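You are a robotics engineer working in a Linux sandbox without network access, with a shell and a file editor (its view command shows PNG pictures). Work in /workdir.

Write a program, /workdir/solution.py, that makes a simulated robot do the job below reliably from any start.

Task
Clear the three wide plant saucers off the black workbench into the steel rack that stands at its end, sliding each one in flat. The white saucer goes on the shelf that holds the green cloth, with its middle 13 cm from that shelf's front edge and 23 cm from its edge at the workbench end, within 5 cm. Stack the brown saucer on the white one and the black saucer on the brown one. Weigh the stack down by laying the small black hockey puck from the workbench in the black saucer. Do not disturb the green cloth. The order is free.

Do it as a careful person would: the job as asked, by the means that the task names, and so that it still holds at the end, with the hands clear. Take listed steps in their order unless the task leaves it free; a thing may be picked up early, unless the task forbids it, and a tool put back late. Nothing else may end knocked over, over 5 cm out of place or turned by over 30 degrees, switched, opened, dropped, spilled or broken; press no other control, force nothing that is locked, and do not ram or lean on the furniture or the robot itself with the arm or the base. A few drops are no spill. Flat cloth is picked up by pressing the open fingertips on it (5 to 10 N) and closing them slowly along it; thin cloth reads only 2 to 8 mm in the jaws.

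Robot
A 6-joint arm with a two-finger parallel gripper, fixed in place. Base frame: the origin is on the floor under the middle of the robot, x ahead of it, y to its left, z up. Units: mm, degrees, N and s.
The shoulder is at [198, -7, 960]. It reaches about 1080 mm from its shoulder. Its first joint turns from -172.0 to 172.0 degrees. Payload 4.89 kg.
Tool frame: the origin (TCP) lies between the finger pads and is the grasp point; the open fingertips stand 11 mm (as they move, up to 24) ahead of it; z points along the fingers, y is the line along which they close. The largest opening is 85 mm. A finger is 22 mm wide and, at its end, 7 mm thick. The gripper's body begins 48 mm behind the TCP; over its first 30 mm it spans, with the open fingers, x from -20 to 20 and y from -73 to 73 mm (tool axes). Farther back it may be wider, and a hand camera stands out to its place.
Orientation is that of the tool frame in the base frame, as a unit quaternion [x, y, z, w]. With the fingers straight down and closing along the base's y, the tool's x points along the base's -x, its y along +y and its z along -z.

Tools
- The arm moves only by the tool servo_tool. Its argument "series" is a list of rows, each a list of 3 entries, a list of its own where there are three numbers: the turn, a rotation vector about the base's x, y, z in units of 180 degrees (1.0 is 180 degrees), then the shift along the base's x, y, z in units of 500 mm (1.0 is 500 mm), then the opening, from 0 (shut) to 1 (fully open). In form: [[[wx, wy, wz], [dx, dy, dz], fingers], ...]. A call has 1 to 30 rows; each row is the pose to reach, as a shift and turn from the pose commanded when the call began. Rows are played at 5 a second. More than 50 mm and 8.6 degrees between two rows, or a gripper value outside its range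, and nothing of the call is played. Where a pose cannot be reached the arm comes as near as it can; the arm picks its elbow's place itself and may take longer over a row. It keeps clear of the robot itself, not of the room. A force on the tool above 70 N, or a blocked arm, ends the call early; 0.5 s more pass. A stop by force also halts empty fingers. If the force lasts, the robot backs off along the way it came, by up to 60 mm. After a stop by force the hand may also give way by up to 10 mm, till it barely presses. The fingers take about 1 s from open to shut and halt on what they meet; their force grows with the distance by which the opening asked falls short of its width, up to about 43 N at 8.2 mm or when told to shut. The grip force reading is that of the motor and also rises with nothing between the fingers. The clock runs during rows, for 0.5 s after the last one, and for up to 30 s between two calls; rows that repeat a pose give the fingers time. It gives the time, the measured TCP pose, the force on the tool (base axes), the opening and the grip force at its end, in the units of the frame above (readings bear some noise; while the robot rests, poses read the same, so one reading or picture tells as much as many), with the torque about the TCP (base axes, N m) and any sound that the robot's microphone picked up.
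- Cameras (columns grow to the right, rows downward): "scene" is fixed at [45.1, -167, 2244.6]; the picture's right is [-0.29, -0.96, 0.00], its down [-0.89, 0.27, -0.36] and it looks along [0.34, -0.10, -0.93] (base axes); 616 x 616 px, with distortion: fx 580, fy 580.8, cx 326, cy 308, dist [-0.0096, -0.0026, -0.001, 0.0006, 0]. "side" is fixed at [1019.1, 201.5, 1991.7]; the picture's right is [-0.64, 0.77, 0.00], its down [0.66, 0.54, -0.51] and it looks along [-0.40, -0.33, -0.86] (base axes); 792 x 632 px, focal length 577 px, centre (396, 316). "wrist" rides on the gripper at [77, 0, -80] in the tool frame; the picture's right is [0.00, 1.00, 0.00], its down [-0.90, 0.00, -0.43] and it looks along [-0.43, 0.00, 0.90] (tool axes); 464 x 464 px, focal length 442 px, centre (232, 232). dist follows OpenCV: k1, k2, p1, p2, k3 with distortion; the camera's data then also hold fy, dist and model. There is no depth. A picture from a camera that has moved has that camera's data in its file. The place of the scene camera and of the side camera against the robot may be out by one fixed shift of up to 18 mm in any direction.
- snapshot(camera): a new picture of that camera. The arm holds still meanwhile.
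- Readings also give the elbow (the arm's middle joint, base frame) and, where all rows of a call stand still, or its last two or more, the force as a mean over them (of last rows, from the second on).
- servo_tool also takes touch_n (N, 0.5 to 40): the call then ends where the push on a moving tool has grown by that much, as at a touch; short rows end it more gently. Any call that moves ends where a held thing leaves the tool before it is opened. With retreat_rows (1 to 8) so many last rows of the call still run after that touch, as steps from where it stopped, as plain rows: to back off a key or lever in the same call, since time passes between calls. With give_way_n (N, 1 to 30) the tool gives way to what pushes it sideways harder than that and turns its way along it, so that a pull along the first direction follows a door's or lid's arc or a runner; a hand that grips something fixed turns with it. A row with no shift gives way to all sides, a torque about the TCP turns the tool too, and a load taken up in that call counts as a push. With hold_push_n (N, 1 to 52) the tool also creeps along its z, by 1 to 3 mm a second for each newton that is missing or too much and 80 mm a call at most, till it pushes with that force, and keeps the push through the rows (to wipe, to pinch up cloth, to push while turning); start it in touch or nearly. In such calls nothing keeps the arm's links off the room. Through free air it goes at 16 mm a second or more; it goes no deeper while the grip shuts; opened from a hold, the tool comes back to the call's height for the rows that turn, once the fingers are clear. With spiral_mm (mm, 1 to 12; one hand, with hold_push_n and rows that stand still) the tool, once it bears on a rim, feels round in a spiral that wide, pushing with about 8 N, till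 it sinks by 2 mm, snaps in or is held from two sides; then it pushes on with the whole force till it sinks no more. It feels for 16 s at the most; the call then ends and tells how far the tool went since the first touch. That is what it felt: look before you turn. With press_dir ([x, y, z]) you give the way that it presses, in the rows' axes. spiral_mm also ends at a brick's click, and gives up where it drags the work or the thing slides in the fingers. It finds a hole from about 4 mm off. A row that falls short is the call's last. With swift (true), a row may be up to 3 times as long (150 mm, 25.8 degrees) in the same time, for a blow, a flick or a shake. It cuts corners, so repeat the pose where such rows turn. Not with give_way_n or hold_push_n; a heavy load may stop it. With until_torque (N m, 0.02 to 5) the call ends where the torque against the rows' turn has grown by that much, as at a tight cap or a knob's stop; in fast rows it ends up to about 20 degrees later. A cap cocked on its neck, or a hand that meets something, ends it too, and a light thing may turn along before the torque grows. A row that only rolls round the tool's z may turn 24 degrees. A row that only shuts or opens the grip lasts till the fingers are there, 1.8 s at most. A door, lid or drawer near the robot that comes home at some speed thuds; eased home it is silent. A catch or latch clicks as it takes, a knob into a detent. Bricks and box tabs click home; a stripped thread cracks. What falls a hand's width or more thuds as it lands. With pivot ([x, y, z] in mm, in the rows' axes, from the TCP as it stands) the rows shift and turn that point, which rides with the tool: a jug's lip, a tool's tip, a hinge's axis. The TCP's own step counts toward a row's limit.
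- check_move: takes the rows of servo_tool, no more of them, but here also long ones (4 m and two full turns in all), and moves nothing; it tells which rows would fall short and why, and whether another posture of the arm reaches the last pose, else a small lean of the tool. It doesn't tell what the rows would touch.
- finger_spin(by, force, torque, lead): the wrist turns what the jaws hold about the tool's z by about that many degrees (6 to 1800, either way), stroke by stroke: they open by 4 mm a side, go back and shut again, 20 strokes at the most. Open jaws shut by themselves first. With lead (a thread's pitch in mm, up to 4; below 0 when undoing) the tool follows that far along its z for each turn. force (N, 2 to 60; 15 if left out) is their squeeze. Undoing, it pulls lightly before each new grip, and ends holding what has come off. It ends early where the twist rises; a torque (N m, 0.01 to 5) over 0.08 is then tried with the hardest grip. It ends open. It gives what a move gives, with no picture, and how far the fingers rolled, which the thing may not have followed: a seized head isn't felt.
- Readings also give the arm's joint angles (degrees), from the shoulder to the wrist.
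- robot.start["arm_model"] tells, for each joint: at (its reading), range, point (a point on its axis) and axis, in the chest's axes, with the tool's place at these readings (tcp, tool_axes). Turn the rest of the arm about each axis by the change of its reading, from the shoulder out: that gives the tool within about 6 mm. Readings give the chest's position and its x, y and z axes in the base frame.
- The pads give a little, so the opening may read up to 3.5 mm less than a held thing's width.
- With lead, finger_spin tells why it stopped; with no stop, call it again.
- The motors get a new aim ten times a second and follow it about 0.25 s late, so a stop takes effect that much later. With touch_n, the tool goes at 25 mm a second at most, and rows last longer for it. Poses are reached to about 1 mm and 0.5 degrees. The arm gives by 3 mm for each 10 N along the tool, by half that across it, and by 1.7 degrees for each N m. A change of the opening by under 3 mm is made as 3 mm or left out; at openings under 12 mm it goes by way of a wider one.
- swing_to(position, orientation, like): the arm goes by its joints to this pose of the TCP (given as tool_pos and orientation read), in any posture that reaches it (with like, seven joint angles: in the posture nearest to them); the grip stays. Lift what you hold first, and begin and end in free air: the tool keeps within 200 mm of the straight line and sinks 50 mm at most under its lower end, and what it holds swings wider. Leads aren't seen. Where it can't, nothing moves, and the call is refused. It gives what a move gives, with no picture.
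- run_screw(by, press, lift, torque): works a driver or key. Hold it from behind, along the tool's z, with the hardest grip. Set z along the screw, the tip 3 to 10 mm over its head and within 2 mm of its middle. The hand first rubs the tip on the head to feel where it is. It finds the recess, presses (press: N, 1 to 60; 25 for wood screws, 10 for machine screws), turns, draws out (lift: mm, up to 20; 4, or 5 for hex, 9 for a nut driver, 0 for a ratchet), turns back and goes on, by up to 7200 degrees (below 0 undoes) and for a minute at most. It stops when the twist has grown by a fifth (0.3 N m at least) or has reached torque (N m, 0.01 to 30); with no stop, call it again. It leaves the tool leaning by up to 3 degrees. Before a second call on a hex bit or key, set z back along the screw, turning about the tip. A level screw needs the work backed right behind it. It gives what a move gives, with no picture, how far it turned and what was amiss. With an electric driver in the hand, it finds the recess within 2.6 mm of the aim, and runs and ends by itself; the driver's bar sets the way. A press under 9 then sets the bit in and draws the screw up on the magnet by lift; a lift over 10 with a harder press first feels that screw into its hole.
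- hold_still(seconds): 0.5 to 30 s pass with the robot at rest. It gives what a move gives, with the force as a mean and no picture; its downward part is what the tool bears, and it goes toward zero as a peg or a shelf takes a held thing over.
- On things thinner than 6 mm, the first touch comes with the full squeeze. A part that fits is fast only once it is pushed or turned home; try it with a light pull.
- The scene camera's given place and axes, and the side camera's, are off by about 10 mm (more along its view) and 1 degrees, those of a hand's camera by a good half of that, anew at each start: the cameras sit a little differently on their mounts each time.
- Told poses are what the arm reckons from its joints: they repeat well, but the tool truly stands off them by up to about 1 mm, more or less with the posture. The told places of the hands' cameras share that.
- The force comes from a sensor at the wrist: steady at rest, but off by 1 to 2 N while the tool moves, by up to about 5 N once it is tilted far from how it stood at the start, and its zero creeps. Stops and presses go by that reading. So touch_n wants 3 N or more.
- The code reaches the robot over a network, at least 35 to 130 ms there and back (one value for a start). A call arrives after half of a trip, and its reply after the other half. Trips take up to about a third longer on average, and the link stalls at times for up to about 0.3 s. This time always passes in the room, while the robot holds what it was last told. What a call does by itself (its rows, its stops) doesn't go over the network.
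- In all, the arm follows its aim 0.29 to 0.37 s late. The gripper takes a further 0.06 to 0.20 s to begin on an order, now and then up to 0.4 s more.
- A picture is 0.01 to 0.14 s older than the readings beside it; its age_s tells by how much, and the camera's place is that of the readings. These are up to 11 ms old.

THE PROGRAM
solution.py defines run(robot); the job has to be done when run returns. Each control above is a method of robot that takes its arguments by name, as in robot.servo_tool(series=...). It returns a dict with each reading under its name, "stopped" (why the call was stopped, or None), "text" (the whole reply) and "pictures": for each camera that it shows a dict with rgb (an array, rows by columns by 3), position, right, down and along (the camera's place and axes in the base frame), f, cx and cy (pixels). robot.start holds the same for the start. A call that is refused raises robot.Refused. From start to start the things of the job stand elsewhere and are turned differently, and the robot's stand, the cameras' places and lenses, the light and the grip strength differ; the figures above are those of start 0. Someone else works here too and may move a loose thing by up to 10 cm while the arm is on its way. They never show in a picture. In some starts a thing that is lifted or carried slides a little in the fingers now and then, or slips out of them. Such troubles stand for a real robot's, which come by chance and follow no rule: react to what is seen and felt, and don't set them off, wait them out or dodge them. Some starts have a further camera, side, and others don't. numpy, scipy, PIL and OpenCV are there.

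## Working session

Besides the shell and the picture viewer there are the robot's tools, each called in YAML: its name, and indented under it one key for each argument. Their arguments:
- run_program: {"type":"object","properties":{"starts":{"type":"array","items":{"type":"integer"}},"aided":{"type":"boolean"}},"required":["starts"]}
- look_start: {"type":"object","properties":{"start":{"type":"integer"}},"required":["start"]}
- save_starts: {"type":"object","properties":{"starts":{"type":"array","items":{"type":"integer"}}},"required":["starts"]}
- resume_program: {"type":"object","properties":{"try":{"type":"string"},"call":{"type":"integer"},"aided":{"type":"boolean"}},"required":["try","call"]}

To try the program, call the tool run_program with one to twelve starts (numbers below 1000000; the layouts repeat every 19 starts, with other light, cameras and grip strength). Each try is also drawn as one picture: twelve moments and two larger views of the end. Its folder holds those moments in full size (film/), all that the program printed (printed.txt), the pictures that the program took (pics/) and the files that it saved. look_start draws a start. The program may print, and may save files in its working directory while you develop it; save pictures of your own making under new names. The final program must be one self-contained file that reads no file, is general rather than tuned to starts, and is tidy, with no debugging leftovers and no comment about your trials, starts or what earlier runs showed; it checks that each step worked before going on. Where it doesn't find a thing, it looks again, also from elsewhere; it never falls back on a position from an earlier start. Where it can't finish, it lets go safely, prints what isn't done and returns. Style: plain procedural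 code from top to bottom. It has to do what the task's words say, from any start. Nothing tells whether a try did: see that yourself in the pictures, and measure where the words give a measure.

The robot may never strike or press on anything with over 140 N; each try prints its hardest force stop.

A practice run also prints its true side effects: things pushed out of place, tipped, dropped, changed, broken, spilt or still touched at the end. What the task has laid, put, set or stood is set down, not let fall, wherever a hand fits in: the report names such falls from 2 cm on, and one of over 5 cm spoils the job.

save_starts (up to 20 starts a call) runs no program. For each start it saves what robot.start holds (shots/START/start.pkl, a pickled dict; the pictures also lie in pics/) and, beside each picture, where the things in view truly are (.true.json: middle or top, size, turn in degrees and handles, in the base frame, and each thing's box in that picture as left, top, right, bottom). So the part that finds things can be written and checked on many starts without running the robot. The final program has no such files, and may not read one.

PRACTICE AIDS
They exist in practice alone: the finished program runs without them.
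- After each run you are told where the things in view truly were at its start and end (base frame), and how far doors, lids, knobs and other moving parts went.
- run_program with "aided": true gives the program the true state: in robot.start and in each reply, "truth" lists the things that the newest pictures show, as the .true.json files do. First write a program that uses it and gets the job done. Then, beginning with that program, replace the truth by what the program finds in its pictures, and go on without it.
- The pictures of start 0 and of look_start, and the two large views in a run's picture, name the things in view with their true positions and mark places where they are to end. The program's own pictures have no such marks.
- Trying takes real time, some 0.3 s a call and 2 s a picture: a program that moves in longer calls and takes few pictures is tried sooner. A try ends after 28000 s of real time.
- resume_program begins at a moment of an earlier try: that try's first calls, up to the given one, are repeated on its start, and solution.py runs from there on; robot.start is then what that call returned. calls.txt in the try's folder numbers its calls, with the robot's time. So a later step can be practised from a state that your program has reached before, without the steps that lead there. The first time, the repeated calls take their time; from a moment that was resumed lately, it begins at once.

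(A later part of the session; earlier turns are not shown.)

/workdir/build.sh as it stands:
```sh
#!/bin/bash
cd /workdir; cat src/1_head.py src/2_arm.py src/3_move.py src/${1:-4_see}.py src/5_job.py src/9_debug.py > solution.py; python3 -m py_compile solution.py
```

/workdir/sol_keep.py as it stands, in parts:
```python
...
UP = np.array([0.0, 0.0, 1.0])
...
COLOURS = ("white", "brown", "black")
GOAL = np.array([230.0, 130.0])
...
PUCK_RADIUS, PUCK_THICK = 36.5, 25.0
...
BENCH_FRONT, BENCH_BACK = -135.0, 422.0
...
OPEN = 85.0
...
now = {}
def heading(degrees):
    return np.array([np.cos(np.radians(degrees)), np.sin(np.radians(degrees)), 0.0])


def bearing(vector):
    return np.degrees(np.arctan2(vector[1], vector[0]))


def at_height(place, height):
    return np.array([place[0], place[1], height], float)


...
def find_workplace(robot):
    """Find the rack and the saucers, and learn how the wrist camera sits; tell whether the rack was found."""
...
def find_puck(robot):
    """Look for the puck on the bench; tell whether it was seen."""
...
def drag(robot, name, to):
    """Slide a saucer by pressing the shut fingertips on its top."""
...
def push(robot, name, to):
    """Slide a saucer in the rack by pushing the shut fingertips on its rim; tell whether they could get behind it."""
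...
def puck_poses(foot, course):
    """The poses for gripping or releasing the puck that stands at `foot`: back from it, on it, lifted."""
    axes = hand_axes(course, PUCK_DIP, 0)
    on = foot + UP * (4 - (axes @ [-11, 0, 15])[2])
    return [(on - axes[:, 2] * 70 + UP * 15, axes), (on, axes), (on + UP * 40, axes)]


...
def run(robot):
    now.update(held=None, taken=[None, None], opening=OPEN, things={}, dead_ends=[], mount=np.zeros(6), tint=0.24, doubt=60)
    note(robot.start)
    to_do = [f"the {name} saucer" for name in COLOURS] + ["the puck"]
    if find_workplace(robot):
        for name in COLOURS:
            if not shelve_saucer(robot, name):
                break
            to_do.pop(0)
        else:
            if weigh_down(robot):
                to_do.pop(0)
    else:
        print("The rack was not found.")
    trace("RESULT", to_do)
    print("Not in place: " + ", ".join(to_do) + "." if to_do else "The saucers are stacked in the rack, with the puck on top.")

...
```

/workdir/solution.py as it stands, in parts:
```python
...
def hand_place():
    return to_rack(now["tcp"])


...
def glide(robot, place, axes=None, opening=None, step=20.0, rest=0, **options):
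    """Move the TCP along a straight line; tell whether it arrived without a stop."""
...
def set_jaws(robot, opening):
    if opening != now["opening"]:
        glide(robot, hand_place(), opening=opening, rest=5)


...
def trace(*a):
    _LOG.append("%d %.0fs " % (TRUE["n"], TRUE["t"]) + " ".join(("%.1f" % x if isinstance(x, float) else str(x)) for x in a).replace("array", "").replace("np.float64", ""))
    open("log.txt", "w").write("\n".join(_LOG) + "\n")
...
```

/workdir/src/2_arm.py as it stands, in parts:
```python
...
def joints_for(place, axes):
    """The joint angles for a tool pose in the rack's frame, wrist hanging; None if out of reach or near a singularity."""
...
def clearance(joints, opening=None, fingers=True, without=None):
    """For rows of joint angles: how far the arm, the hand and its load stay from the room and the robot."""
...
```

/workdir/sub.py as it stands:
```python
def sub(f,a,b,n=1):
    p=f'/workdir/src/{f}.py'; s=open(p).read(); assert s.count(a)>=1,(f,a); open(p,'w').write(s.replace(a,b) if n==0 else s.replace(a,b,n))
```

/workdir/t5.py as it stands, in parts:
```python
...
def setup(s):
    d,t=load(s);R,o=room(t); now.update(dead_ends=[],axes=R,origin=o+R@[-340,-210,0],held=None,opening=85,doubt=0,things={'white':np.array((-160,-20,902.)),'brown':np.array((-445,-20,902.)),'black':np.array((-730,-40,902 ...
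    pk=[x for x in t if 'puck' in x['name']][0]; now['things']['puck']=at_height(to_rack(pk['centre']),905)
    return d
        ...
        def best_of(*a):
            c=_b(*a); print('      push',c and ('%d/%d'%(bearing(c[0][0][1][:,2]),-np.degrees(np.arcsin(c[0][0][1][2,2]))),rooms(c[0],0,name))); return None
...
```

```bash
cd /workdir && ls runs | tr '\n' ' '; echo; grep -h "#moved" runs/01[6-9]*/log.txt runs/02*/log.txt | awk '{print $4}' | sort | uniq -c; python3 sm.py 45 | grep -E "#moved" | cut -c1-150 | head -30; grep -il "someone\|third\|moved by" runs/*/*.txt | head
```

```text
002_start1 003_start3 004_start3 005_start8 006_start3 007_start3 008_start19 008_start20 008_start26 008_start27 008_start30 008_start33 009_start27 009_start30 009_start33 010_start27 011_start19 011_start21 011_start24 011_start26 011_start30 011_start35 012_start27 013_start30 014_start30 015_start8 016_start30 018_start38 018_start39 018_start40 018_start41 019_start40 020_start40 020_start42 020_start43 020_start44 020_start45 020_start46 020_start47 020_start48 020_start49 020_start50 020_start51 020_start52 021_start53 021_start54 021_start55 021_start56 021_start57 021_start58 021_start60 021_start64 021_start68 021_start70 021_start83 021_start87 022_start83 023_start83 
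     55 black
     66 brown
      3 puck
     63 white
runs/005_start8/printed.txtTraceback (most recent call last):
  File "/workdir/sm.py", line 17, in <module>
    if t.startswith('lifted') and abs(float(t.split()[-1]))>40: show=True
                                      ~~~~~^^^^^^^^^^^^^^^
ValueError: could not convert string to float: '121.5]'
```

```bash
cd /workdir && grep -H "#moved puck" runs/*/log.txt | cut -c1-200; python3 sm.py 25 2>&1| grep -E "==|#moved" | grep -B1 "#moved" | cut -c1-170 | head -40; ls runs/021_start53
```

```text
runs/006_start3/log.txt:191 323s   #moved puck servo_tool [ 228.   135.  1097.5] -> [ 241.   108.  1071.5] tilt 0 hand [ 229.9  137.9 1092.2]
runs/011_start19/log.txt:162 399s   #moved puck servo_tool [ 231.1  133.6 1079.5] -> [ 231.1  133.6 1071.5] tilt 0 hand [ 231.1  133.1 1079.9]
runs/011_start26/log.txt:161 403s   #moved puck servo_tool [-339.5  247.5  905.5] -> [-339.5  250.3  905.5] tilt 0 hand [-339.7  247.5  900.4]
runs/016_start30/log.txt:154 390s   #moved puck servo_tool [ 221.9  123.  1074.5] -> [ 221.2  122.3 1071.5] tilt 0 hand [ 221.8  124.1 1076.3]
runs/018_start38/log.txt:138 356s   #moved puck servo_tool [-319.   248.2  905.5] -> [-321.9  249.6  905.5] tilt 0 hand [-321.8  249.8  900.2]
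runs/018_start38/log.txt:164 420s   #moved puck servo_tool [-324.   253.1  905.5] -> [-325.4  256.   905.5] tilt 0 hand [-324.8  256.2  900.4]
== 020_start48 L10 drag 3 pinched 4 low 4 push 4 grip 1 frame [26.8  8.9] [-2.8 -0.6 -1.7 -3.4] | 462s RESULT []  {white: [228,133,1002],brown: [231,131,1024],black: [230
     72 188s #moved brown [-445. -45. 902.] -> [-396. -10. 902.] tilt 0 hand [-444.8 -217.9 891. ]
     74 194s #moved brown [-396. -10. 902.] -> [-396. -9. 910.] tilt 4 hand [-445.2 -162.6 893.4]
     75 197s #moved brown [-396. -9. 910.] -> [-396. -10. 902.] tilt 0 hand [-445.2 -162.5 893.6]
--
== 020_start51 L13 drag 4 pinched 4 low 4 push 4 grip 1 frame [36.5 19.3] [ 0.6 -3.1  0.6 -2.9] | 505s RESULT []  {white: [229,136,1002],brown: [241,178,1024],black: [231
     71 186s #moved brown [-445. -46. 902.] -> [-430. 14. 902.] tilt 0 hand [-447.5 -218. 891.3]
     153 410s #moved brown [ 229. 137. 1024.] -> [ 241. 177. 1024.] tilt 0 hand [ 187. -20.9 1048.4]
calls.txt
data.pkl
film
film.png
log.txt
pics
printed.txt
solution.py
```

```bash
cd /workdir && sed -n '/^1[3-6][0-9] /p' runs/020_start51/log.txt | cut -c1-190; tail -1 runs/020_start51/log.txt;  tail -5 runs/020_start51/printed.txt
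```

```text
131 340s   saw black [-732.5  -48.1  902. ] [312.9  19.2  20.9] [ 91.9 111.  145. ] err [-2.1  1.7  0. ]
131 340s pinch black [-732.5  -48.1  902. ] (([-732.5,  -48.1,  902. ]), (96.00000000000001), (96.00000000000001))
137 361s pinched [-0.1  0.2  1. ] 22.0
138 363s lifted 22.0 -15.2
138 363s landing black 42.0 (([ 214. ,   88.5, 1046. ]), (75.0))
141 379s   #in hand black servo_tool [  2.7   2.2 118. ] -> [ -1.7   1.3 119.8] at [ 211.   91. 1085.] tilt 0 w 22.0 None
143 383s lowered black [0.2 0.2 0.9] 22.0
149 396s   saw black [ 219.6  108.1 1046. ] [278.5  26.3  22.9] [ 99.1  37.  145.4] err [ 8.  20.2  0. ]
149 396s push black [ 219.6  108.1 1046. ] [ 227.   136.8 1046. ] [ 0.2  0.9 -0.3]
152 407s   #moved black servo_tool [ 211.   91. 1046.] -> [ 210.   91. 1061.] tilt 10 hand [ 175.9  -61.2 1050.4]
153 410s   #moved brown servo_tool [ 229.  137. 1024.] -> [ 241.  177. 1024.] tilt 0 hand [ 187.   -20.9 1048.4]
153 410s   #moved black servo_tool [ 210.   91. 1061.] -> [ 220.  130. 1067.] tilt 13 hand [ 187.   -20.9 1048.4]
154 411s   #moved black servo_tool [ 220.  130. 1067.] -> [ 215.  114. 1058.] tilt 9 hand [ 181.7  -39.7 1048.1]
155 412s   #moved black servo_tool [ 215.  114. 1058.] -> [ 215.  115. 1046.] tilt 0 hand [ 181.6  -39.8 1093.4]
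158 420s   saw black [ 215.1  116.1 1046. ] [278.1  25.2  20.4] [ 96.3  67.  144.6] err [-0.5  4.2  0. ]
158 420s push black [ 215.1  116.1 1046. ] [ 227.   136.8 1046. ] [ 0.5  0.8 -0.3]
162 433s   #moved black servo_tool [ 215.  115. 1046.] -> [ 231.  141. 1046.] tilt 0 hand [ 144.9   -4.2 1048.6]
167 444s   saw black [ 232.9  148.1 1046. ] [273.8  25.   20.3] [100.  50. 145.] err [ 1.2 10.2  0. ]
193 505s END {'white': [229, 136, 1002], 'brown': [241, 178, 1024], 'black': [231, 141, 1046], 'puck': [232, 149, 1072]} cpu 25.0
The saucers are stacked in the rack, with the puck on top.
```

```bash
cd /workdir && python3 sm.py 14 2>&1| cut -c1-200 | head -70; diff <(grep -c under runs/020_start51/solution.py) <(grep -c under runs/021_start53/solution.py)
```

```text
== 021_start53 L15 drag 2 pinched 3 low 4 push 3 grip 1 frame [41.1 22.7] [2.4 1.9 2.9 0.5] | 394s RESULT []  {white: [229,129,1002],brown: [228,126,1024],black: [225,122,1046],puck: [224,124,1072]} c
== 021_start54 L16 drag 3 pinched 3 low 4 push 3 grip 1 frame [34.1 16.2] [-0.1  1.7 -0.   1.4] | 409s RESULT []  {white: [232,129,1002],brown: [228,126,1024],black: [224,125,1046],puck: [224,127,1072
== 021_start55 L17 drag 3 pinched 3 low 4 push 3 grip 1 frame [32.6 14.3] [-0.8  0.8 -0.1 -0.9] | 404s RESULT []  {white: [227,135,1002],brown: [225,138,1024],black: [221,138,1046],puck: [222,139,1072
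     75 193s #in hand brown [ -1.5 -0.6 119.9] -> [ 7.4 0.3 119.8] at [-174.1 -155.6 975. ] tilt 1 w 21.8 None
     151 393s lowered puck [ 0.3 -0.2 3.7] 67.3
== 021_start56 L18 drag 3 pinched 3 low 4 push 3 grip 1 frame [28.  10.1] [-1.6  1.6 -0.9 -0.1] | 419s RESULT []  {white: [228,130,1002],brown: [230,127,1024],black: [233,127,1046],puck: [233,128,1072
     119 321s #in hand black [ -1.7 0.1 120.6] -> [ 6.6 0.5 122.8] at [ 79. -260. 1068.] tilt 0 w 21.9 None
== 021_start57 L0 drag 3 pinched 3 low 4 push 3 grip 1 frame [26.9  7.9] [ 1.9 -0.1  1.9  0. ] | 424s RESULT []  {white: [233,129,1002],brown: [236,130,1024],black: [238,127,1046],puck: [237,128,1072]
     152 413s lowered puck [ 0.2 -0.5 6.6] 67.2
     153 415s #touch 10 [ 237.3 125.6 1071.9] [-0.1 2.9 0.4] [-95. 26.3 0. 77. -10.9 -62.7 -11.8]
== 021_start58 L1 drag 2 pinched 3 low 4 push 3 grip 1 frame [33.9 15.5] [ 0.4  1.1  1.6 -1.9] | 368s RESULT []  {white: [225,135,1002],brown: [224,132,1024],black: [220,132,1046],puck: [220,134,1072]
== 021_start60 L3 drag 2 pinched 3 low 4 push 3 grip 1 frame [25.7  7.7] [ 2.2 -2.4  2.2 -2.3] | 376s RESULT []  {white: [231,132,1002],brown: [230,134,1024],black: [225,136,1046],puck: [223,141,1072]
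== 021_start64 L7 drag 3 pinched 3 low 4 push 3 grip 1 frame [22.6  3.1] [ 0.2  0.7  0.9 -1. ] | 409s RESULT []  {white: [227,127,1002],brown: [228,123,1024],black: [227,121,1046],puck: [225,122,1072]
== 021_start68 L11 drag 3 pinched 3 low 4 push 3 grip 1 frame [21.8  4.7] [-2.4  2.4 -1.5  0.1] | 438s RESULT []  {white: [227,129,1002],brown: [225,125,1024],black: [223,119,1046],puck: [223,118,1072
     37 102s #tilt white 21 at [ -67.3 -167.6 1058. ] rel [ -0.8 0.5 122.3] w 22.0
     39 107s #tilt white 0 at [ 166.8 -196.6 1144. ] rel [ -0.8 0.5 122.5] w 22.0
     80 216s #tilt brown 21 at [ -41.1 -168.3 1059. ] rel [ -2.6 -0.3 121.1] w 22.0
     82 222s #tilt brown 0 at [ 211.3 -154.9 1155. ] rel [ -2.4 -0.4 120.9] w 22.0
     123 332s #tilt black 21 at [ -65.9 -167.6 1058. ] rel [ 0. -0. 122.3] w 22.0
     125 338s #tilt black 0 at [ 166.1 -180.3 1124. ] rel [ 0.2 0.6 121.7] w 22.0
== 021_start70 L13 drag 3 pinched 3 low 4 push 3 grip 1 frame [34.9 15.8] [0.5 3.1 1.5 0.6] | 415s RESULT []  {white: [229,128,1002],brown: [229,124,1024],black: [228,122,1046],puck: [228,124,1072]} c
== 021_start83 L7 drag 3 pinched 3 low 4 push 5 grip 1 frame [37.6 20. ] [-1.5  3.6 -0.8  1.9] | 442s RESULT []  {white: [227,125,1002],brown: [225,119,1024],black: [224,114,1046],puck: [222,113,1072]
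     87 224s #short [-108.6 19.4 71.9 -56.2 -81. 66.9] 0.0 , approached as far as the arm can: row 18 (row 18: the arm would meet the robot's body; short by 10.0 mm and 5.0 de
     87 224s off route True [-109.2 22.1 70.3 -58.7 -82.1 76. ] [-108.6 19.4 71.9 -56.2 -81. 66.9] 0.0
     88 226s #short [-108.6 19.4 71.9 -56.1 -81. 66.8] 0.0 , approached as far as the arm can: row 2 (row 2: the arm would meet the robot's body; short by 6.0 mm and 3.0 degre
     88 226s off route True [-109.2 22.1 70.3 -58.7 -82.1 76. ] [-108.6 19.4 71.9 -56.1 -81. 66.8] 0.0
     89 227s #short [-108.5 20. 71.3 -56.8 -81.6 68.5] 0.0 , approached as far as the arm can: row 2 (row 2: the arm would meet the robot's body; short by 3.0 mm and 2.0 degre
     90 228s #short [-108.5 20. 71.5 -56.7 -81.6 68.5] 0.0 , approached as far as the arm can: row 1 (row 1: the arm would meet the robot's body; short by 6.0 mm and 1.0 degre
     98 248s #short [-109. 22.2 70.7 -58.4 -82.3 75.7] 0.0 , approached as far as the arm can: row 1 (row 1: the arm would meet the robot's body; short by 4.0 mm and 0.0 degre
     99 249s #short [-109. 22.2 70.7 -58.4 -82.3 75.7] 0.0 , approached as far as the arm can: row 1 (row 1: the arm would meet the robot's body; short by 4.0 mm and 0.0 degre
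     100 250s #short [-109. 22.2 70.7 -58.4 -82.3 75.7] 0.0 , approached as far as the arm can: row 1 (row 1: the arm would meet the robot's body; short by 3.0 mm and 2.0 degr
     100 250s off route True [-103.5 -4. 86.3 -34. -72.6 -8.4] [-109. 22.2 70.7 -58.4 -82.3 75.7] 0.0
     101 251s #short [-109. 22.2 70.7 -58.4 -82.3 75.7] 0.0 , approached as far as the arm can: row 1 (row 1: the arm would meet the robot's body; short by 3.0 mm and 2.0 degr
     101 251s off route True [-103.5 -4. 86.3 -34. -72.6 -8.4] [-109. 22.2 70.7 -58.4 -82.3 75.7] 0.0
     102 252s #short [-109. 22.2 70.7 -58.4 -82.3 75.7] 0.0 , approached as far as the arm can: row 1 (row 1: the arm would meet the robot's body; short by 3.0 mm and 2.0 degr
     102 252s off route True [-103.5 -4. 86.3 -34. -72.6 -8.4] [-109. 22.2 70.7 -58.4 -82.3 75.7] 0.0
     103 253s #short [-109. 22.2 70.7 -58.4 -82.3 75.7] 0.0 , approached as far as the arm can: row 1 (row 1: the arm would meet the robot's body; short by 3.0 mm and 2.0 degr
     103 253s off route True [-103.5 -4. 86.3 -34. -72.6 -8.4] [-109. 22.2 70.7 -58.4 -82.3 75.7] 0.0
     139 350s #in hand black [ -2.5 0.4 120.7] -> [ -8. -0.3 121.1] at [ 206.4 62.2 1085. ] tilt 1 w 22.0 None
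== 021_start87 L11 drag 3 pinched 3 low 4 push 4 grip 1 frame [30.8 11.6] [ 0.2 -0.5  0.3 -0.9] | 461s RESULT []  {white: [225,129,1002],brown: [224,128,1024],black: [224,125,1046],puck: [223,127,1072
     35 96s #tilt white 21 at [ -65.9 -167.6 1058. ] rel [ 0.1 0.6 122.4] w 22.0
     37 101s #tilt white 0 at [ 167.5 -195.9 1150. ] rel [ 0.1 0.5 122.5] w 22.0
     78 214s #tilt brown 21 at [ -66.6 -169.7 1060. ] rel [ 0.5 0.3 120.1] w 22.0
     80 220s #tilt brown 1 at [ 274.9 -173.3 1145. ] rel [ 0.4 0.8 119.9] w 22.0
     120 332s #tilt black 21 at [ -65.2 -169.7 1060. ] rel [ 1.4 0.5 120.3] w 22.0
     122 337s #tilt black 0 at [ 157.6 -173.3 1131. ] rel [ 1. 0.9 120.3] w 22.0
/workdir/runs/022_start83/ no log
/workdir/runs/023_start83/ no log
1c1
< 3
---
> 8
```

```bash
cd /workdir && python3 - <<'EOF'
from sub import sub
sub('5_job','''    foot = now["things"]["puck"] - UP * PUCK_THICK
    choice = best_of([(abs(course - 90) / 10, puck_poses(foot, course)) for course in range(20, 151, 5)], OPEN, "puck")
''','''    top = now["things"]["puck"]
    options = [(abs(course - 90) / 10, puck_poses(top - UP * PUCK_THICK, course)) for course in range(20, 151, 5)]
    choice = best_of(options, OPEN, "puck")
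    if choice is None:
        # There is no room for the open hand, so the puck is drawn out to the free part of the bench.
        drag(robot, "puck", top + 100 * heading(bearing(BENCH_MIDDLE - top[:2])))
''')
sub('1_head','''BENCH_FRONT, BENCH_BACK = -135.0, 422.0
''','''BENCH_FRONT, BENCH_BACK = -135.0, 422.0
BENCH_MIDDLE = np.array([-420.0, 40.0])
''')
sub('5_job','''range(40, 131, 10), (20, 30, 40, 50)):''','''range(40, 131, 10), (20, 30, 40, 50, 60, 70)):''')
sub('5_job','''"""Slide a saucer by pressing''','''"""Slide a thing by pressing''')
EOF
cat > t33.py <<'EOF'
import sys
exec(open('t5.py').read().split("if __name__")[0])
def go_to_start(robot,choice,opening):
    global res; res=choice; return False
for s in (11,7,8,1,3):
    setup(s); now['things']={}; now.update(held=None,width=85); print(s)
    for y in range(380,100,-40):
      out=[]
      for x in list(range(-520,-270,30))+[-275]:
        top=np.array([x,y,905.]); now['things']['puck']=top
        c=best_of([(abs(course - 90) / 10, puck_poses(top-UP*25, course)) for course in range(20, 151, 5)], OPEN, "puck")
        if c is None:
            drag(None,'puck',top + 100 * heading(bearing(BENCH_MIDDLE - top[:2])))
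            out.append('--' if res is None else 'd%d'%(round(-np.degrees(np.arcsin(res[0][0][1][2,2])))//10))
        else: out.append('ok')
      print('  ',y,' '.join(out))
EOF
python3 t33.py
```

```text
11
   380 d3 ok ok ok ok ok ok ok d2 d3
   340 d4 ok ok ok ok ok ok ok d4 d4
   300 d4 ok ok ok ok ok ok ok d4 d4
   260 d4 ok ok ok ok ok ok ok d5 d5
   220 d4 ok ok ok ok ok ok ok d5 d5
   180 ok ok ok ok ok ok ok ok d4 d4
   140 ok ok ok ok ok ok ok ok ok ok
7
   380 d3 d4 ok ok ok ok ok ok d3 d3
   340 d4 ok ok ok ok ok ok ok d4 d4
   300 d4 ok ok ok ok ok ok ok d4 d4
   260 d4 ok ok ok ok ok ok ok d4 d4
   220 d4 ok ok ok ok ok ok ok d4 d4
   180 ok ok ok ok ok ok ok ok d4 d4
   140 ok ok ok ok ok ok ok ok ok ok
8
   380 d2 d3 ok ok ok ok ok ok d2 d2
   340 d3 d3 ok ok ok ok ok ok d3 d3
   300 d4 ok ok ok ok ok ok ok d4 d4
   260 d4 ok ok ok ok ok ok ok d4 d4
   220 d4 ok ok ok ok ok ok ok d4 d4
   180 ok ok ok ok ok ok ok ok d4 d4
   140 ok ok ok ok ok ok ok ok ok ok
1
   380 d2 d2 d2 d2 ok ok ok ok d2 --
   340 d2 d3 ok ok ok ok ok ok d2 d2
   300 d3 d3 ok ok ok ok ok ok d3 d3
   260 d4 ok ok ok ok ok ok ok d4 d4
   220 d4 ok ok ok ok ok ok ok d4 d4
   180 ok ok ok ok ok ok ok ok d4 d4
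   140 ok ok ok ok ok ok ok ok ok ok
3
   380 d2 d2 ok ok ok ok ok ok d2 d2
   340 d3 d3 ok ok ok ok ok ok d3 d3
   300 d4 ok ok ok ok ok ok ok d4 d4
   260 d4 ok ok ok ok ok ok ok d4 d4
   220 d4 ok ok ok ok ok ok ok d4 d4
   180 ok ok ok ok ok ok ok ok d4 d4
   140 ok ok ok ok ok ok ok ok ok ok
```

```bash
cd /workdir && python3 - <<'EOF'
from sub import sub
sub('5_job','''(20, 30, 40, 50, 60, 70)):''','''(20, 30, 40, 50)):''')
EOF
./build.sh && cp solution.py sol_keep.py && python3 - <<'EOF'
s=open('/workdir/solution.py').read()
s=s.replace('''    if find_workplace(robot):
        for name in COLOURS:''','''    if find_workplace(robot):
        for d in ([-85,-45,0],[60,30,0]):
            find_puck(robot)
            drag(robot,"puck",now["things"]["puck"]+d)
        find_puck(robot)
        return
        for name in COLOURS:''')
open('/workdir/solution.py','w').write(s)
EOF
```

```text
(no output)
```

run_program:
  starts: [4,19]
  aided: true

```text
start 4: the program ran to its end; ended at 92 s after 35 calls; force stops 0; side effects: none; picture: runs/024_start4/film.png
truly, at the start (base frame, mm): plant saucer middle [600.0, -10.0, 891.0], turned 90.0 degrees; car care rack third shelf top [830.0, -510.0, 980.0], turned -90.0 degrees; plant saucer middle [600.0, 275.0, 891.0], turned 90.0 degrees; plant saucer middle [580.0, 560.0, 891.0], turned 90.0 degrees; hockey puck middle [903.0, 145.0, 893.0], turned -31.0 degrees; glass cloth middle [818.0, -647.0, 983.0], its own corners [[911.0, -745.0, 983.0], [916.0, -560.0, 984.0], [730.0, -553.0, 983.0], [725.0, -738.0, 983.0]], 100% lying open; glove dryer switch middle [739.0, -75.0, 916.0], turned to -0.0 degrees (shut 0.0, open 50.0); glove dryer middle [847.0, -20.0, 917.0], turned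 -90.0 degrees; reflectors drawer middle [970.0, 34.0, 1240.0], slid to 0.0 (shut 0.0, open 105.0); chain links drawer middle [970.0, 34.0, 1294.0], slid to 0.0 (shut 0.0, open 105.0); cable ends drawer middle [970.0, 113.0, 1240.0], slid to 0.0 (shut 0.0, open 105.0); toggles drawer middle [970.0, 34.0, 1348.0], slid to 0.0 (shut 0.0, open 105.0); spoke nuts drawer middle [970.0, 113.0, 1294.0], slid to 0.0 (shut 0.0, open 105.0); coin cells drawer middle [970.0, 113.0, 1348.0], slid to 0.0 (shut 0.0, open 105.0); tube patches drawer middle [970.0, 192.0, 1240.0], slid to 0.0 (shut 0.0, open 105.0)
truly, at the end (base frame, mm): plant saucer middle [600.0, -10.0, 891.0], turned 90.0 degrees; car care rack third shelf top [830.0, -510.0, 980.0], turned -90.0 degrees; plant saucer middle [600.0, 275.0, 891.0], turned 90.0 degrees; plant saucer middle [580.0, 560.0, 891.0], turned 90.0 degrees; hockey puck middle [877.0, 198.0, 893.0], turned -37.0 degrees; glass cloth middle [818.0, -647.0, 983.0], its own corners [[911.0, -745.0, 983.0], [916.0, -560.0, 984.0], [730.0, -553.0, 983.0], [725.0, -738.0, 983.0]], 100% lying open; tube patches drawer middle [970.0, 192.0, 1240.0], slid to 0.0 (shut 0.0, open 105.0); rack bolts drawer middle [970.0, 271.0, 1240.0], slid to 0.0 (shut 0.0, open 105.0); staples drawer middle [970.0, 192.0, 1294.0], slid to 0.0 (shut 0.0, open 105.0); test clips drawer middle [970.0, 271.0, 1294.0], slid to 0.0 (shut 0.0, open 105.0); cable ends drawer middle [970.0, 113.0, 1240.0], slid to 0.0 (shut 0.0, open 105.0); axle nuts drawer middle [970.0, 350.0, 1240.0], slid to 0.0 (shut 0.0, open 105.0); cable clips drawer middle [970.0, 192.0, 1348.0], slid to 0.0 (shut 0.0, open 105.0); spoke nuts drawer middle [970.0, 113.0, 1294.0], slid to 0.0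 (shut 0.0, open 105.0); diodes drawer middle [970.0, 271.0, 1348.0], slid to 0.0 (shut 0.0, open 105.0); trailer pins drawer middle [970.0, 350.0, 1294.0], slid to 0.0 (shut 0.0, open 105.0)
truly, parts that move: glove dryer switch turns from 0 (shut) to 50 (open) degrees: -0 at the start, -0 to -0 on the way, -0 at the end; reflectors drawer slides from 0 (shut) to 105 (open) mm: 0 at the start, 0 to 0 on the way, 0 at the end; chain links drawer slides from 0 (shut) to 105 (open) mm: 0 at the start, 0 to 0 on the way, 0 at the end; cable ends drawer slides from 0 (shut) to 105 (open) mm: 0 at the start, 0 to 0 on the way, 0 at the end; toggles drawer slides from 0 (shut) to 105 (open) mm: 0 at the start, 0 to 0 on the way, 0 at the end; spoke nuts drawer slides from 0 (shut) to 105 (open) mm: 0 at the start, 0 to 0 on the way, 0 at the end; coin cells drawer slides from 0 (shut) to 105 (open) mm: 0 at the start, 0 to 0 on the way, 0 at the end; tube patches drawer slides from 0 (shut) to 105 (open) mm: 0 at the start, 0 to 0 on the way, 0 at the end

start 19: the program ran to its end; ended at 85 s after 35 calls; force stops 0; side effects: none; picture: runs/024_start19/film.png
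truly, at the start (base frame, mm): plant saucer middle [417.0, -361.0, 891.0], turned 45.0 degrees; car care rack third shelf top [226.0, -877.0, 980.0], turned -135.0 degrees; plant saucer middle [619.0, -159.0, 891.0], turned 45.0 degrees; plant saucer middle [806.0, 56.0, 891.0], turned 45.0 degrees; hockey puck middle [719.0, -438.0, 893.0], turned -155.0 degrees; glass cloth middle [120.0, -965.0, 983.0], its own corners [[116.0, -1100.0, 983.0], [251.0, -973.0, 984.0], [125.0, -837.0, 983.0], [-10.0, -964.0, 983.0]], 100% lying open; cable ends drawer middle [766.0, -536.0, 1240.0], slid to 0.0 (shut 0.0, open 105.0); tube patches drawer middle [821.0, -480.0, 1240.0], slid to 0.0 (shut 0.0, open 105.0); spoke nuts drawer middle [766.0, -536.0, 1294.0], slid to 0.0 (shut 0.0, open 105.0); staples drawer middle [821.0, -480.0, 1294.0], slid to 0.0 (shut 0.0, open 105.0); glove dryer switch middle [469.0, -505.0, 916.0], turned to -0.0 degrees (shut 0.0, open 50.0); reflectors drawer middle [710.0, -592.0, 1240.0], slid to 0.0 (shut 0.0, open 105.0); rack bolts drawer middle [877.0, -424.0, 1240.0], slid to 0.0 (shut 0.0, open 105.0); coin cells drawer middle [766.0, -536.0, 1348.0], slid to 0.0 (shut 0.0, open 105.0); cable clips drawer middle [821.0, -480.0, 1348.0], slid to 0.0 (shut 0.0, open 105.0); chain links drawer middle [710.0, -592.0, 1294.0], slid to 0.0 (shut 0.0, open 105.0)
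truly, at the end (base frame, mm): plant saucer middle [417.0, -361.0, 891.0], turned 45.0 degrees; car care rack third shelf top [226.0, -877.0, 980.0], turned -135.0 degrees; plant saucer middle [619.0, -159.0, 891.0], turned 45.0 degrees; plant saucer middle [806.0, 56.0, 891.0], turned 45.0 degrees; hockey puck middle [746.0, -352.0, 893.0], turned -156.0 degrees; glass cloth middle [120.0, -965.0, 983.0], its own corners [[116.0, -1100.0, 983.0], [251.0, -973.0, 984.0], [125.0, -837.0, 983.0], [-10.0, -964.0, 983.0]], 100% lying open; tube patches drawer middle [821.0, -480.0, 1240.0], slid to 0.0 (shut 0.0, open 105.0); rack bolts drawer middle [877.0, -424.0, 1240.0], slid to 0.0 (shut 0.0, open 105.0); staples drawer middle [821.0, -480.0, 1294.0], slid to 0.0 (shut 0.0, open 105.0); test clips drawer middle [877.0, -424.0, 1294.0], slid to 0.0 (shut 0.0, open 105.0); cable ends drawer middle [766.0, -536.0, 1240.0], slid to 0.0 (shut 0.0, open 105.0); axle nuts drawer middle [933.0, -368.0, 1240.0], slid to 0.0 (shut 0.0, open 105.0); cable clips drawer middle [821.0, -480.0, 1348.0], slid to 0.0 (shut 0.0, open 105.0); diodes drawer middle [877.0, -424.0, 1348.0], slid to 0.0 (shut 0.0, open 105.0); spoke nuts drawer middle [766.0, -536.0, 1294.0], slid to 0.0 (shut 0.0, open 105.0); trailer pins drawer middle [933.0, -368.0, 1294.0], slid to 0.0 (shut 0.0, open 105.0)
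truly, parts that move: cable ends drawer slides from 0 (shut) to 105 (open) mm: 0 at the start, 0 to 0 on the way, 0 at the end; tube patches drawer slides from 0 (shut) to 105 (open) mm: 0 at the start, 0 to 0 on the way, 0 at the end; spoke nuts drawer slides from 0 (shut) to 105 (open) mm: 0 at the start, 0 to 0 on the way, 0 at the end; staples drawer slides from 0 (shut) to 105 (open) mm: 0 at the start, 0 to 0 on the way, 0 at the end; glove dryer switch turns from 0 (shut) to 50 (open) degrees: -0 at the start, -0 to -0 on the way, -0 at the end; reflectors drawer slides from 0 (shut) to 105 (open) mm: 0 at the start, 0 to 0 on the way, 0 at the end; rack bolts drawer slides from 0 (shut) to 105 (open) mm: 0 at the start, 0 to 0 on the way, 0 at the end; coin cells drawer slides from 0 (shut) to 105 (open) mm: 0 at the start, 0 to 0 on the way, 0 at the end
```

```bash
cd /workdir && for d in runs/024*; do grep -E "drag|puck|#" $d/log.txt | cut -c1-170; echo; done
```

```text
15 36s   puck? [-320.6  248.   905. ] [265.9   1.    2.6] 375.04282 [ 74.3 103.   37.5] err [ 0.9 -0.5 -0.5]
15 36s drag puck [-320.6  248.   905. ] [-405.6  203.   905. ] True
19 47s drag touch [ 0.1 -0.5  0.7]
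21 54s   #moved puck servo_tool [-319.   248.2  904.5] -> [-400.3  206.5  904.5] tilt 0 hand [-420.2  184.   928.3]
25 61s   puck? [-401.4  205.7  905. ] [308.6   2.    3.3] 406.41074 [ 73.  104.   38.1] err [ 1.3 -0.8 -0.5]
25 61s drag puck [-401.4  205.7  905. ] [-341.4  235.7  905. ] True
29 72s drag touch [ 0.2 -0.1  0.5]
35 85s   puck? [-399.4  206.5  905. ] [297.4   0.8   4.8] 398.14197 [ 93.1 111.   38. ] err [ 1.8  0.  -0.5]
35 85s END {'white': [-160, -20, 902], 'brown': [-446, -20, 902], 'black': [-730, -40, 902], 'puck': [-399, 206, 906]} cpu 4.7

15 39s   puck? [-315.   283.3  905. ] [271.8   7.2  -4.7] 378.52765 [ 65.6 100.   38.5] err [-1.  -0.  -0.5]
15 39s drag puck [-315.   283.3  905. ] [-400.   238.3  905. ] True
19 50s drag touch [-0.   0.1 -0.3]
21 58s   #moved puck servo_tool [-315.   283.   904.5] -> [-396.   240.   904.5] tilt 0 hand [-418.   219.7  927.2]
25 65s   puck? [-395.3  240.1  905. ] [271.1   5.7  -4.9] 384.4906 [ 85.2 107.   38.5] err [-0.2 -0.3 -0.5]
25 65s drag puck [-395.3  240.1  905. ] [-335.3  270.1  905. ] True
29 77s drag touch [-0.1  0.1 -0.3]
31 83s   #moved puck servo_tool [-396.   240.   904.5] -> [-368.   257.   905.5] tilt 0 hand [-323.9  269.2  920.9]
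35 92s   puck? [-368.1  256.5  905. ] [253.4   5.8  -2.7] 372.50967 [ 95.4 111.   38.1] err [-1.1 -0.9 -0.5]
35 92s END {'white': [-160, -20, 902], 'brown': [-445, -20, 902], 'black': [-730, -40, 902], 'puck': [-368, 257, 906]} cpu 5.4
```

```bash
cd /workdir && ./build.sh && cat >> solution.py <<'EOF'

_ssd, _spd, _done = set_saucer_down, set_puck_down, set()
def _fumble(robot, opening, shift):
    trace("#stopped FUMBLE")
    set_jaws(robot, opening); glide(robot, hand_place() + shift, step=20); set_jaws(robot, 0)
def set_saucer_down(robot, target):
    if now["held"] == "brown" and "b" not in _done:
        _done.add("b"); _fumble(robot, 40, np.array([0, -70., 0]))
    return _ssd(robot, target)
def set_puck_down(robot, top):
    if "p" not in _done:
        _done.add("p"); _fumble(robot, 85, np.array([0, 0, 30.]))
    return _spd(robot, top)
EOF
```

```text
(no output)
```

run_program:
  starts: [83,106,107]
  aided: true

```text
start 83: the program ran to its end; ended at 437 s after 174 calls; force stops 0; side effects: none; picture: runs/025_start83/film.png
truly, at the start (base frame, mm): plant saucer middle [346.0, -431.0, 891.0], turned 45.0 degrees; car care rack third shelf top [156.0, -948.0, 980.0], turned -135.0 degrees; plant saucer middle [548.0, -230.0, 891.0], turned 45.0 degrees; plant saucer middle [735.0, -14.0, 891.0], turned 45.0 degrees; hockey puck middle [663.0, -494.0, 893.0], turned -92.0 degrees; glass cloth middle [49.0, -1036.0, 983.0], its own corners [[46.0, -1171.0, 983.0], [181.0, -1044.0, 984.0], [54.0, -908.0, 983.0], [-81.0, -1034.0, 983.0]], 100% lying open
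truly, at the end (base frame, mm): plant saucer middle [175.0, -813.0, 991.0], turned 39.0 degrees; car care rack third shelf top [156.0, -948.0, 980.0], turned -135.0 degrees; plant saucer middle [174.0, -809.0, 1013.0], turned 8.0 degrees; plant saucer middle [168.0, -808.0, 1035.0], turned -11.0 degrees; hockey puck middle [169.0, -806.0, 1059.0], turned -104.0 degrees; glass cloth middle [49.0, -1036.0, 983.0], its own corners [[46.0, -1171.0, 983.0], [181.0, -1044.0, 984.0], [54.0, -908.0, 983.0], [-81.0, -1034.0, 983.0]], 100% lying open; car towel middle [248.0, -840.0, 1371.0], its own corners [[297.0, -1027.0, 1363.0], [303.0, -1024.0, 1369.0], [309.0, -1018.0, 1376.0], [287.0, -1015.0, 1380.0]], 26% lying open; glove dryer switch middle [399.0, -575.0, 916.0], turned to -0.0 degrees (shut 0.0, open 50.0)
truly, parts that move: fresh cells drawer slides from 0 (shut) to 105 (open) mm: 0 at the start, 0 to 0 on the way, 0 at the end; red terminals drawer slides from 0 (shut) to 105 (open) mm: 0 at the start, 0 to 0 on the way, 0 at the end; glove dryer switch turns from 0 (shut) to 50 (open) degrees: -0 at the start, -0 to -0 on the way, -0 at the end; reflectors drawer slides from 0 (shut) to 105 (open) mm: 0 at the start, 0 to 0 on the way, 0 at the end; chain links drawer slides from 0 (shut) to 105 (open) mm: 0 at the start, 0 to 0 on the way, 0 at the end; toggles drawer slides from 0 (shut) to 105 (open) mm: 0 at the start, 0 to 0 on the way, 0 at the end; inflator switch turns from 0 (shut) to 50 (open) degrees: -0 at the start, -0 to -0 on the way, -0 at the end; battery charger switch turns from 0 (shut) to 50 (open) degrees: -0 at the start, -0 to -0 on the way, -0 at the end
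The saucers are stacked in the rack, with the puck on top.

start 106: the program ran to its end; ended at 449 s after 177 calls; force stops 0; side effects: none; picture: runs/025_start106/film.png
truly, at the start (base frame, mm): plant saucer middle [417.0, -219.0, 891.0], turned 45.0 degrees; car care rack third shelf top [226.0, -735.0, 980.0], turned -135.0 degrees; plant saucer middle [619.0, -18.0, 891.0], turned 45.0 degrees; plant saucer middle [806.0, 198.0, 891.0], turned 45.0 degrees; hockey puck middle [770.0, -322.0, 893.0], turned 151.0 degrees; glass cloth middle [120.0, -824.0, 983.0], its own corners [[117.0, -959.0, 983.0], [252.0, -832.0, 984.0], [125.0, -695.0, 983.0], [-10.0, -822.0, 983.0]], 100% lying open; rack bolts drawer middle [877.0, -283.0, 1240.0], slid to 0.0 (shut 0.0, open 105.0); tube patches drawer middle [822.0, -339.0, 1240.0], slid to 0.0 (shut 0.0, open 105.0); test clips drawer middle [877.0, -283.0, 1294.0], slid to 0.0 (shut 0.0, open 105.0); staples drawer middle [822.0, -339.0, 1294.0], slid to 0.0 (shut 0.0, open 105.0); axle nuts drawer middle [933.0, -227.0, 1240.0], slid to 0.0 (shut 0.0, open 105.0); cable ends drawer middle [766.0, -394.0, 1240.0], slid to 0.0 (shut 0.0, open 105.0); trailer pins drawer middle [933.0, -227.0, 1294.0], slid to 0.0 (shut 0.0, open 105.0); diodes drawer middle [877.0, -283.0, 1348.0], slid to 0.0 (shut 0.0, open 105.0); cable clips drawer middle [822.0, -339.0, 1348.0], slid to 0.0 (shut 0.0, open 105.0); spoke nuts drawer middle [766.0, -394.0, 1294.0], slid to 0.0 (shut 0.0, open 105.0)
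truly, at the end (base frame, mm): plant saucer middle [258.0, -612.0, 991.0], turned 11.0 degrees; car care rack third shelf top [226.0, -735.0, 980.0], turned -135.0 degrees; plant saucer middle [242.0, -600.0, 1013.0], turned -18.0 degrees; plant saucer middle [240.0, -599.0, 1035.0], turned -20.0 degrees; hockey puck middle [243.0, -598.0, 1059.0], turned 141.0 degrees; glass cloth middle [120.0, -824.0, 983.0], its own corners [[117.0, -959.0, 983.0], [252.0, -832.0, 984.0], [125.0, -695.0, 983.0], [-10.0, -822.0, 983.0]], 100% lying open; car towel middle [319.0, -628.0, 1371.0], its own corners [[367.0, -815.0, 1363.0], [373.0, -812.0, 1369.0], [380.0, -806.0, 1376.0], [358.0, -803.0, 1380.0]], 26% lying open; glove dryer switch middle [469.0, -363.0, 916.0], turned to -0.0 degrees (shut 0.0, open 50.0); car sponge middle [106.0, -728.0, 1376.0]
truly, parts that move: rack bolts drawer slides from 0 (shut) to 105 (open) mm: 0 at the start, 0 to 0 on the way, 0 at the end; tube patches drawer slides from 0 (shut) to 105 (open) mm: 0 at the start, 0 to 0 on the way, 0 at the end; test clips drawer slides from 0 (shut) to 105 (open) mm: 0 at the start, 0 to 0 on the way, 0 at the end; staples drawer slides from 0 (shut) to 105 (open) mm: 0 at the start, 0 to 0 on the way, 0 at the end; axle nuts drawer slides from 0 (shut) to 105 (open) mm: 0 at the start, 0 to 0 on the way, 0 at the end; cable ends drawer slides from 0 (shut) to 105 (open) mm: 0 at the start, 0 to 0 on the way, 0 at the end; trailer pins drawer slides from 0 (shut) to 105 (open) mm: 0 at the start, 0 to 0 on the way, 0 at the end; diodes drawer slides from 0 (shut) to 105 (open) mm: 0 at the start, 0 to 0 on the way, 0 at the end
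The saucers are stacked in the rack, with the puck on top.

start 107: the program ran to its end; ended at 425 s after 168 calls; force stops 0; side effects: none; picture: runs/025_start107/film.png
truly, at the start (base frame, mm): plant saucer middle [346.0, -431.0, 891.0], turned 45.0 degrees; car care rack third shelf top [155.0, -948.0, 980.0], turned -135.0 degrees; plant saucer middle [548.0, -230.0, 891.0], turned 45.0 degrees; plant saucer middle [735.0, -14.0, 891.0], turned 45.0 degrees; hockey puck middle [716.0, -438.0, 893.0], turned 28.0 degrees; glass cloth middle [49.0, -1036.0, 983.0], its own corners [[46.0, -1171.0, 983.0], [181.0, -1044.0, 984.0], [54.0, -908.0, 983.0], [-81.0, -1034.0, 983.0]], 100% lying open; tube patches drawer middle [751.0, -551.0, 1240.0], slid to 0.0 (shut 0.0, open 105.0); cable ends drawer middle [695.0, -607.0, 1240.0], slid to 0.0 (shut 0.0, open 105.0); staples drawer middle [751.0, -551.0, 1294.0], slid to 0.0 (shut 0.0, open 105.0); spoke nuts drawer middle [695.0, -607.0, 1294.0], slid to 0.0 (shut 0.0, open 105.0); rack bolts drawer middle [807.0, -495.0, 1240.0], slid to 0.0 (shut 0.0, open 105.0); reflectors drawer middle [639.0, -663.0, 1240.0], slid to 0.0 (shut 0.0, open 105.0); test clips drawer middle [807.0, -495.0, 1294.0], slid to 0.0 (shut 0.0, open 105.0); cable clips drawer middle [751.0, -551.0, 1348.0], slid to 0.0 (shut 0.0, open 105.0); coin cells drawer middle [695.0, -607.0, 1348.0], slid to 0.0 (shut 0.0, open 105.0); glove dryer switch middle [399.0, -576.0, 916.0], turned to -0.0 degrees (shut 0.0, open 50.0)
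truly, at the end (base frame, mm): plant saucer middle [178.0, -809.0, 991.0], turned 42.0 degrees; car care rack third shelf top [155.0, -948.0, 980.0], turned -135.0 degrees; plant saucer middle [175.0, -807.0, 1013.0], turned 4.0 degrees; plant saucer middle [172.0, -805.0, 1035.0], turned -7.0 degrees; hockey puck middle [172.0, -805.0, 1059.0], turned 0.0 degrees; glass cloth middle [49.0, -1036.0, 983.0], its own corners [[46.0, -1171.0, 983.0], [181.0, -1044.0, 984.0], [54.0, -908.0, 983.0], [-81.0, -1034.0, 983.0]], 100% lying open; car towel middle [248.0, -840.0, 1371.0], its own corners [[297.0, -1027.0, 1363.0], [302.0, -1024.0, 1369.0], [309.0, -1018.0, 1376.0], [287.0, -1015.0, 1380.0]], 26% lying open; glove dryer switch middle [399.0, -576.0, 916.0], turned to -0.0 degrees (shut 0.0, open 50.0)
truly, parts that move: tube patches drawer slides from 0 (shut) to 105 (open) mm: 0 at the start, 0 to 0 on the way, 0 at the end; cable ends drawer slides from 0 (shut) to 105 (open) mm: 0 at the start, 0 to 0 on the way, 0 at the end; staples drawer slides from 0 (shut) to 105 (open) mm: 0 at the start, 0 to 0 on the way, 0 at the end; spoke nuts drawer slides from 0 (shut) to 105 (open) mm: 0 at the start, 0 to 0 on the way, 0 at the end; rack bolts drawer slides from 0 (shut) to 105 (open) mm: 0 at the start, 0 to 0 on the way, 0 at the end; reflectors drawer slides from 0 (shut) to 105 (open) mm: 0 at the start, 0 to 0 on the way, 0 at the end; test clips drawer slides from 0 (shut) to 105 (open) mm: 0 at the start, 0 to 0 on the way, 0 at the end; cable clips drawer slides from 0 (shut) to 105 (open) mm: 0 at the start, 0 to 0 on the way, 0 at the end
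The saucers are stacked in the rack, with the puck on top.
```

```bash
cd /workdir && python3 sm.py 3 | grep -v "#tilt" | cut -c1-220; grep -E "landing|push|saw|lowered|#moved" runs/025_start106/log.txt | awk '$1>70 && $1<125' | cut -c1-170
```

```text
== 025_start106 L11 drag 4 pinched 3 low 4 push 3 grip 2 frame [28.7 11.8] [ 0.5 -0.2  0.4  0.1] | 448s RESULT []  {white: [230,146,1002],brown: [233,126,1024],black: [234,124,1046],puck: [231,125,1072]} cpu 29.6
     75 195s #stopped FUMBLE
     76 198s #in hand brown [ 0.7 0.5 119.6] -> [ -0.5 25.4 117.7] at [-446.3 -53. 921. ] tilt 10 w 40.3 None
     77 199s #in hand brown [ -0.5 25.4 117.7] -> [ 6.8 25.6 118.5] at [-439.2 -120.9 921. ] tilt 10 w 40.3 None
     78 202s #in hand brown [ 6.8 25.6 118.5] -> [ 6.6 1.7 120.6] at [-439.9 -118.8 944. ] tilt 1 w 22.1 None
     153 395s #stopped FUMBLE
     154 397s #in hand puck [-6.9 -0.9 4.2] -> [-43.2 -0.1 15.2] at [-338.8 301.9 905.5] tilt 0 w 85.1 None
     155 398s #in hand puck [-43.2 -0.1 15.2] -> [-70.8 0.4 26. ] at [-338.8 301.9 905.5] tilt 0 w 85.1 None
== 025_start107 L12 drag 3 pinched 3 low 4 push 3 grip 2 frame [23.4  2.9] [0.3 0.5 0.5 0.1] | 425s RESULT []  {white: [225,128,1002],brown: [226,124,1024],black: [227,121,1046],puck: [227,121,1072]} cpu 23.1
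     73 188s #stopped FUMBLE
     74 190s #in hand brown [ -0.9 0.1 121.2] -> [ -1.2 26. 117.7] at [-447. -50.9 920. ] tilt 10 w 40.0 None
     75 192s #in hand brown [ -1.2 26. 117.7] -> [ -5.9 26.3 124.3] at [-450.5 -113.9 920. ] tilt 10 w 40.0 None
     76 194s #in hand brown [ -5.9 26.3 124.3] -> [ -3.8 1.1 127.6] at [-448.4 -110.3 944. ] tilt 1 w 21.8 None
     143 370s #stopped FUMBLE
     144 372s #in hand puck [-6.5 -0.4 5.1] -> [-42.9 7.4 16.4] at [-410.2 246.1 905.5] tilt 0 w 85.1 None
     145 373s #in hand puck [-42.9 7.4 16.4] -> [-70.6 7.3 27.3] at [-410.2 246.1 905.5] tilt 0 w 85.1 None
== 025_start83 L7 drag 5 pinched 3 low 4 push 3 grip 2 frame [38.3 20.4] [-1.4  3.5 -0.8  2. ] | 437s RESULT []  {white: [231,128,1002],brown: [229,124,1024],black: [233,119,1046],puck: [230,119,1072]} cpu 27.1
     76 192s #stopped FUMBLE
     77 194s #in hand brown [ -0.7 -0.7 121.2] -> [ -0.3 25.2 118.5] at [-444.9 -51.6 921. ] tilt 10 w 40.0 None
     78 196s #in hand brown [ -0.3 25.2 118.5] -> [ -6.1 26.4 120.6] at [-449.8 -118.8 920. ] tilt 10 w 40.0 None
     79 198s #in hand brown [ -6.1 26.4 120.6] -> [ -4.6 1.2 122.9] at [-449.1 -116.7 944. ] tilt 1 w 22.0 None
     150 382s #stopped FUMBLE
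     151 384s #in hand puck [-5.9 -1.3 6.2] -> [-42.6 -1.9 17.9] at [-340.2 248.2 905.5] tilt 0 w 85.3 None
     152 386s #in hand puck [-42.6 -1.9 17.9] -> [-70.8 -1.8 28.6] at [-340.2 248.2 905.5] tilt 0 w 85.3 None
78 202s landing brown 42.0 (([ 217. ,   67.7, 1024. ]), (45.0))
85 225s lowered brown [0.1 0.1 0. ] 22.1
91 238s   saw brown [ 219.2   62.9 1024. ] [362.2  34.   33.6] [ 73.2 110.  144.4] err [-1.8 -0.5  0. ]
91 238s push brown [ 219.2   62.9 1024. ] [ 226.6  128.8 1024. ] None
98 255s   #moved white servo_tool [ 226.9  128.  1003. ] -> [ 230.4  145.7 1002. ] tilt 0 hand [ 219.1  131.9 1044.1]
98 255s   #moved brown servo_tool [ 220.5   63.6 1024. ] -> [ 232.5  123.7 1024. ] tilt 0 hand [ 219.1  131.9 1044.1]
103 264s   saw brown [ 231.2  124.4 1024. ] [337.8  37.2  37.7] [ 77.2 119.  144. ] err [-2.5  0.1  0. ]
106 272s   saw black [-730.9  -38.8  902. ] [388.2  11.2  10.9] [ 90.6 115.  144.7] err [-1.5  0.6  0. ]
112 286s   #moved black servo_tool [-729.9  -39.6  902. ] -> [-729.1  -53.   902. ] tilt 0 hand [-727.4  -83.   925.7]
116 293s   saw black [-730.7  -53.5  902. ] [389.6  11.4  10.4] [ 94.9 111.  144.7] err [-2.1  0.7  0. ]
123 315s landing black 42.0 (([ 221.6,   63.3, 1046. ]), (45.0))
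```

```bash
cd /workdir && cat > t34.py <<'EOF'
import sys
src=sys.argv[1]
exec(open('t5.py').read().split("if __name__")[0].replace("'src/'","'%s/'"%src))
def go_to_start(robot,choice,opening):
    global res; res=choice; return False
for s in map(int,sys.argv[2:]):
  for level,name in enumerate(COLOURS):
    setup(s); now['things']={c:at_height(GOAL,1002+22*k) for k,c in enumerate(COLOURS[:level])}; now.update(held=None,width=85)
    target=at_height(GOAL,1002+22*level); out=[]
    for d in [(-25,-65),(-15,-65),(-7,-66),(0,-65),(10,-65),(-20,-20),(0,-20),(20,-20),(20,0),(-20,0)]:
        now['things'][name]=target+[*d,0]
        push(None,name,target)
        out.append('--' if res is None else '%d/%d:%d'%(round(bearing(res[0][0][1][:,2])),round(-np.degrees(np.arcsin(res[0][0][1][2,2]))),min(clearance(joints_for(*p),0,k==0,name if k else None)[0] for k,p in enumerate(res[0]))))
    print(s,name,' '.join('%-9s'%o for o in out))
EOF
python3 t34.py src_bak4 11 7; python3 t34.py src 11 7 0 8
```

```text
11 white 39/15:32  39/15:14  --        --        --        42/30:9   51/60:20  --        --        --       
11 brown 39/15:39  39/15:16  --        --        --        42/15:12  51/60:20  --        --        --       
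11 black 39/15:39  39/15:16  --        --        --        42/15:12  51/60:21  --        --        --       
7 white 39/15:21  39/45:19  --        --        --        42/30:9   51/45:7   --        --        --       
7 brown 39/15:21  39/45:19  --        --        --        42/15:12  51/45:8   --        --        --       
7 black 39/15:20  39/45:13  --        --        --        42/15:12  51/45:9   --        --        --       
11 white 39/15:32  39/15:10  --        --        --        42/30:9   51/60:8   --        --        --       
11 brown 39/15:35  39/15:12  --        --        --        42/15:12  51/60:8   --        --        --       
11 black 39/15:35  39/15:12  --        --        --        42/15:12  51/60:9   --        --        --       
7 white 39/45:15  39/60:12  --        --        --        42/30:9   --        --        --        --       
7 brown 39/45:15  39/60:13  --        --        --        42/15:12  --        --        --        --       
7 black 39/45:15  39/45:7   --        --        --        42/15:12  --        --        --        --       
0 white 39/15:32  39/15:26  45/60:17  51/60:8   --        42/30:9   51/60:24  --        --        --       
0 brown 39/15:39  39/15:26  45/60:17  51/60:8   --        42/15:12  51/60:24  --        --        --       
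0 black 39/15:44  39/15:26  45/60:17  51/60:8   --        42/15:12  51/60:25  --        --        --       
8 white 39/15:32  39/15:22  45/45:12  --        --        42/30:9   51/45:11  --        --        --       
8 brown 39/15:36  39/15:22  45/45:12  --        --        42/15:12  51/45:11  --        --        --       
8 black 39/15:36  39/15:22  45/45:12  --        --        42/15:12  51/45:15  --        --        --       
```

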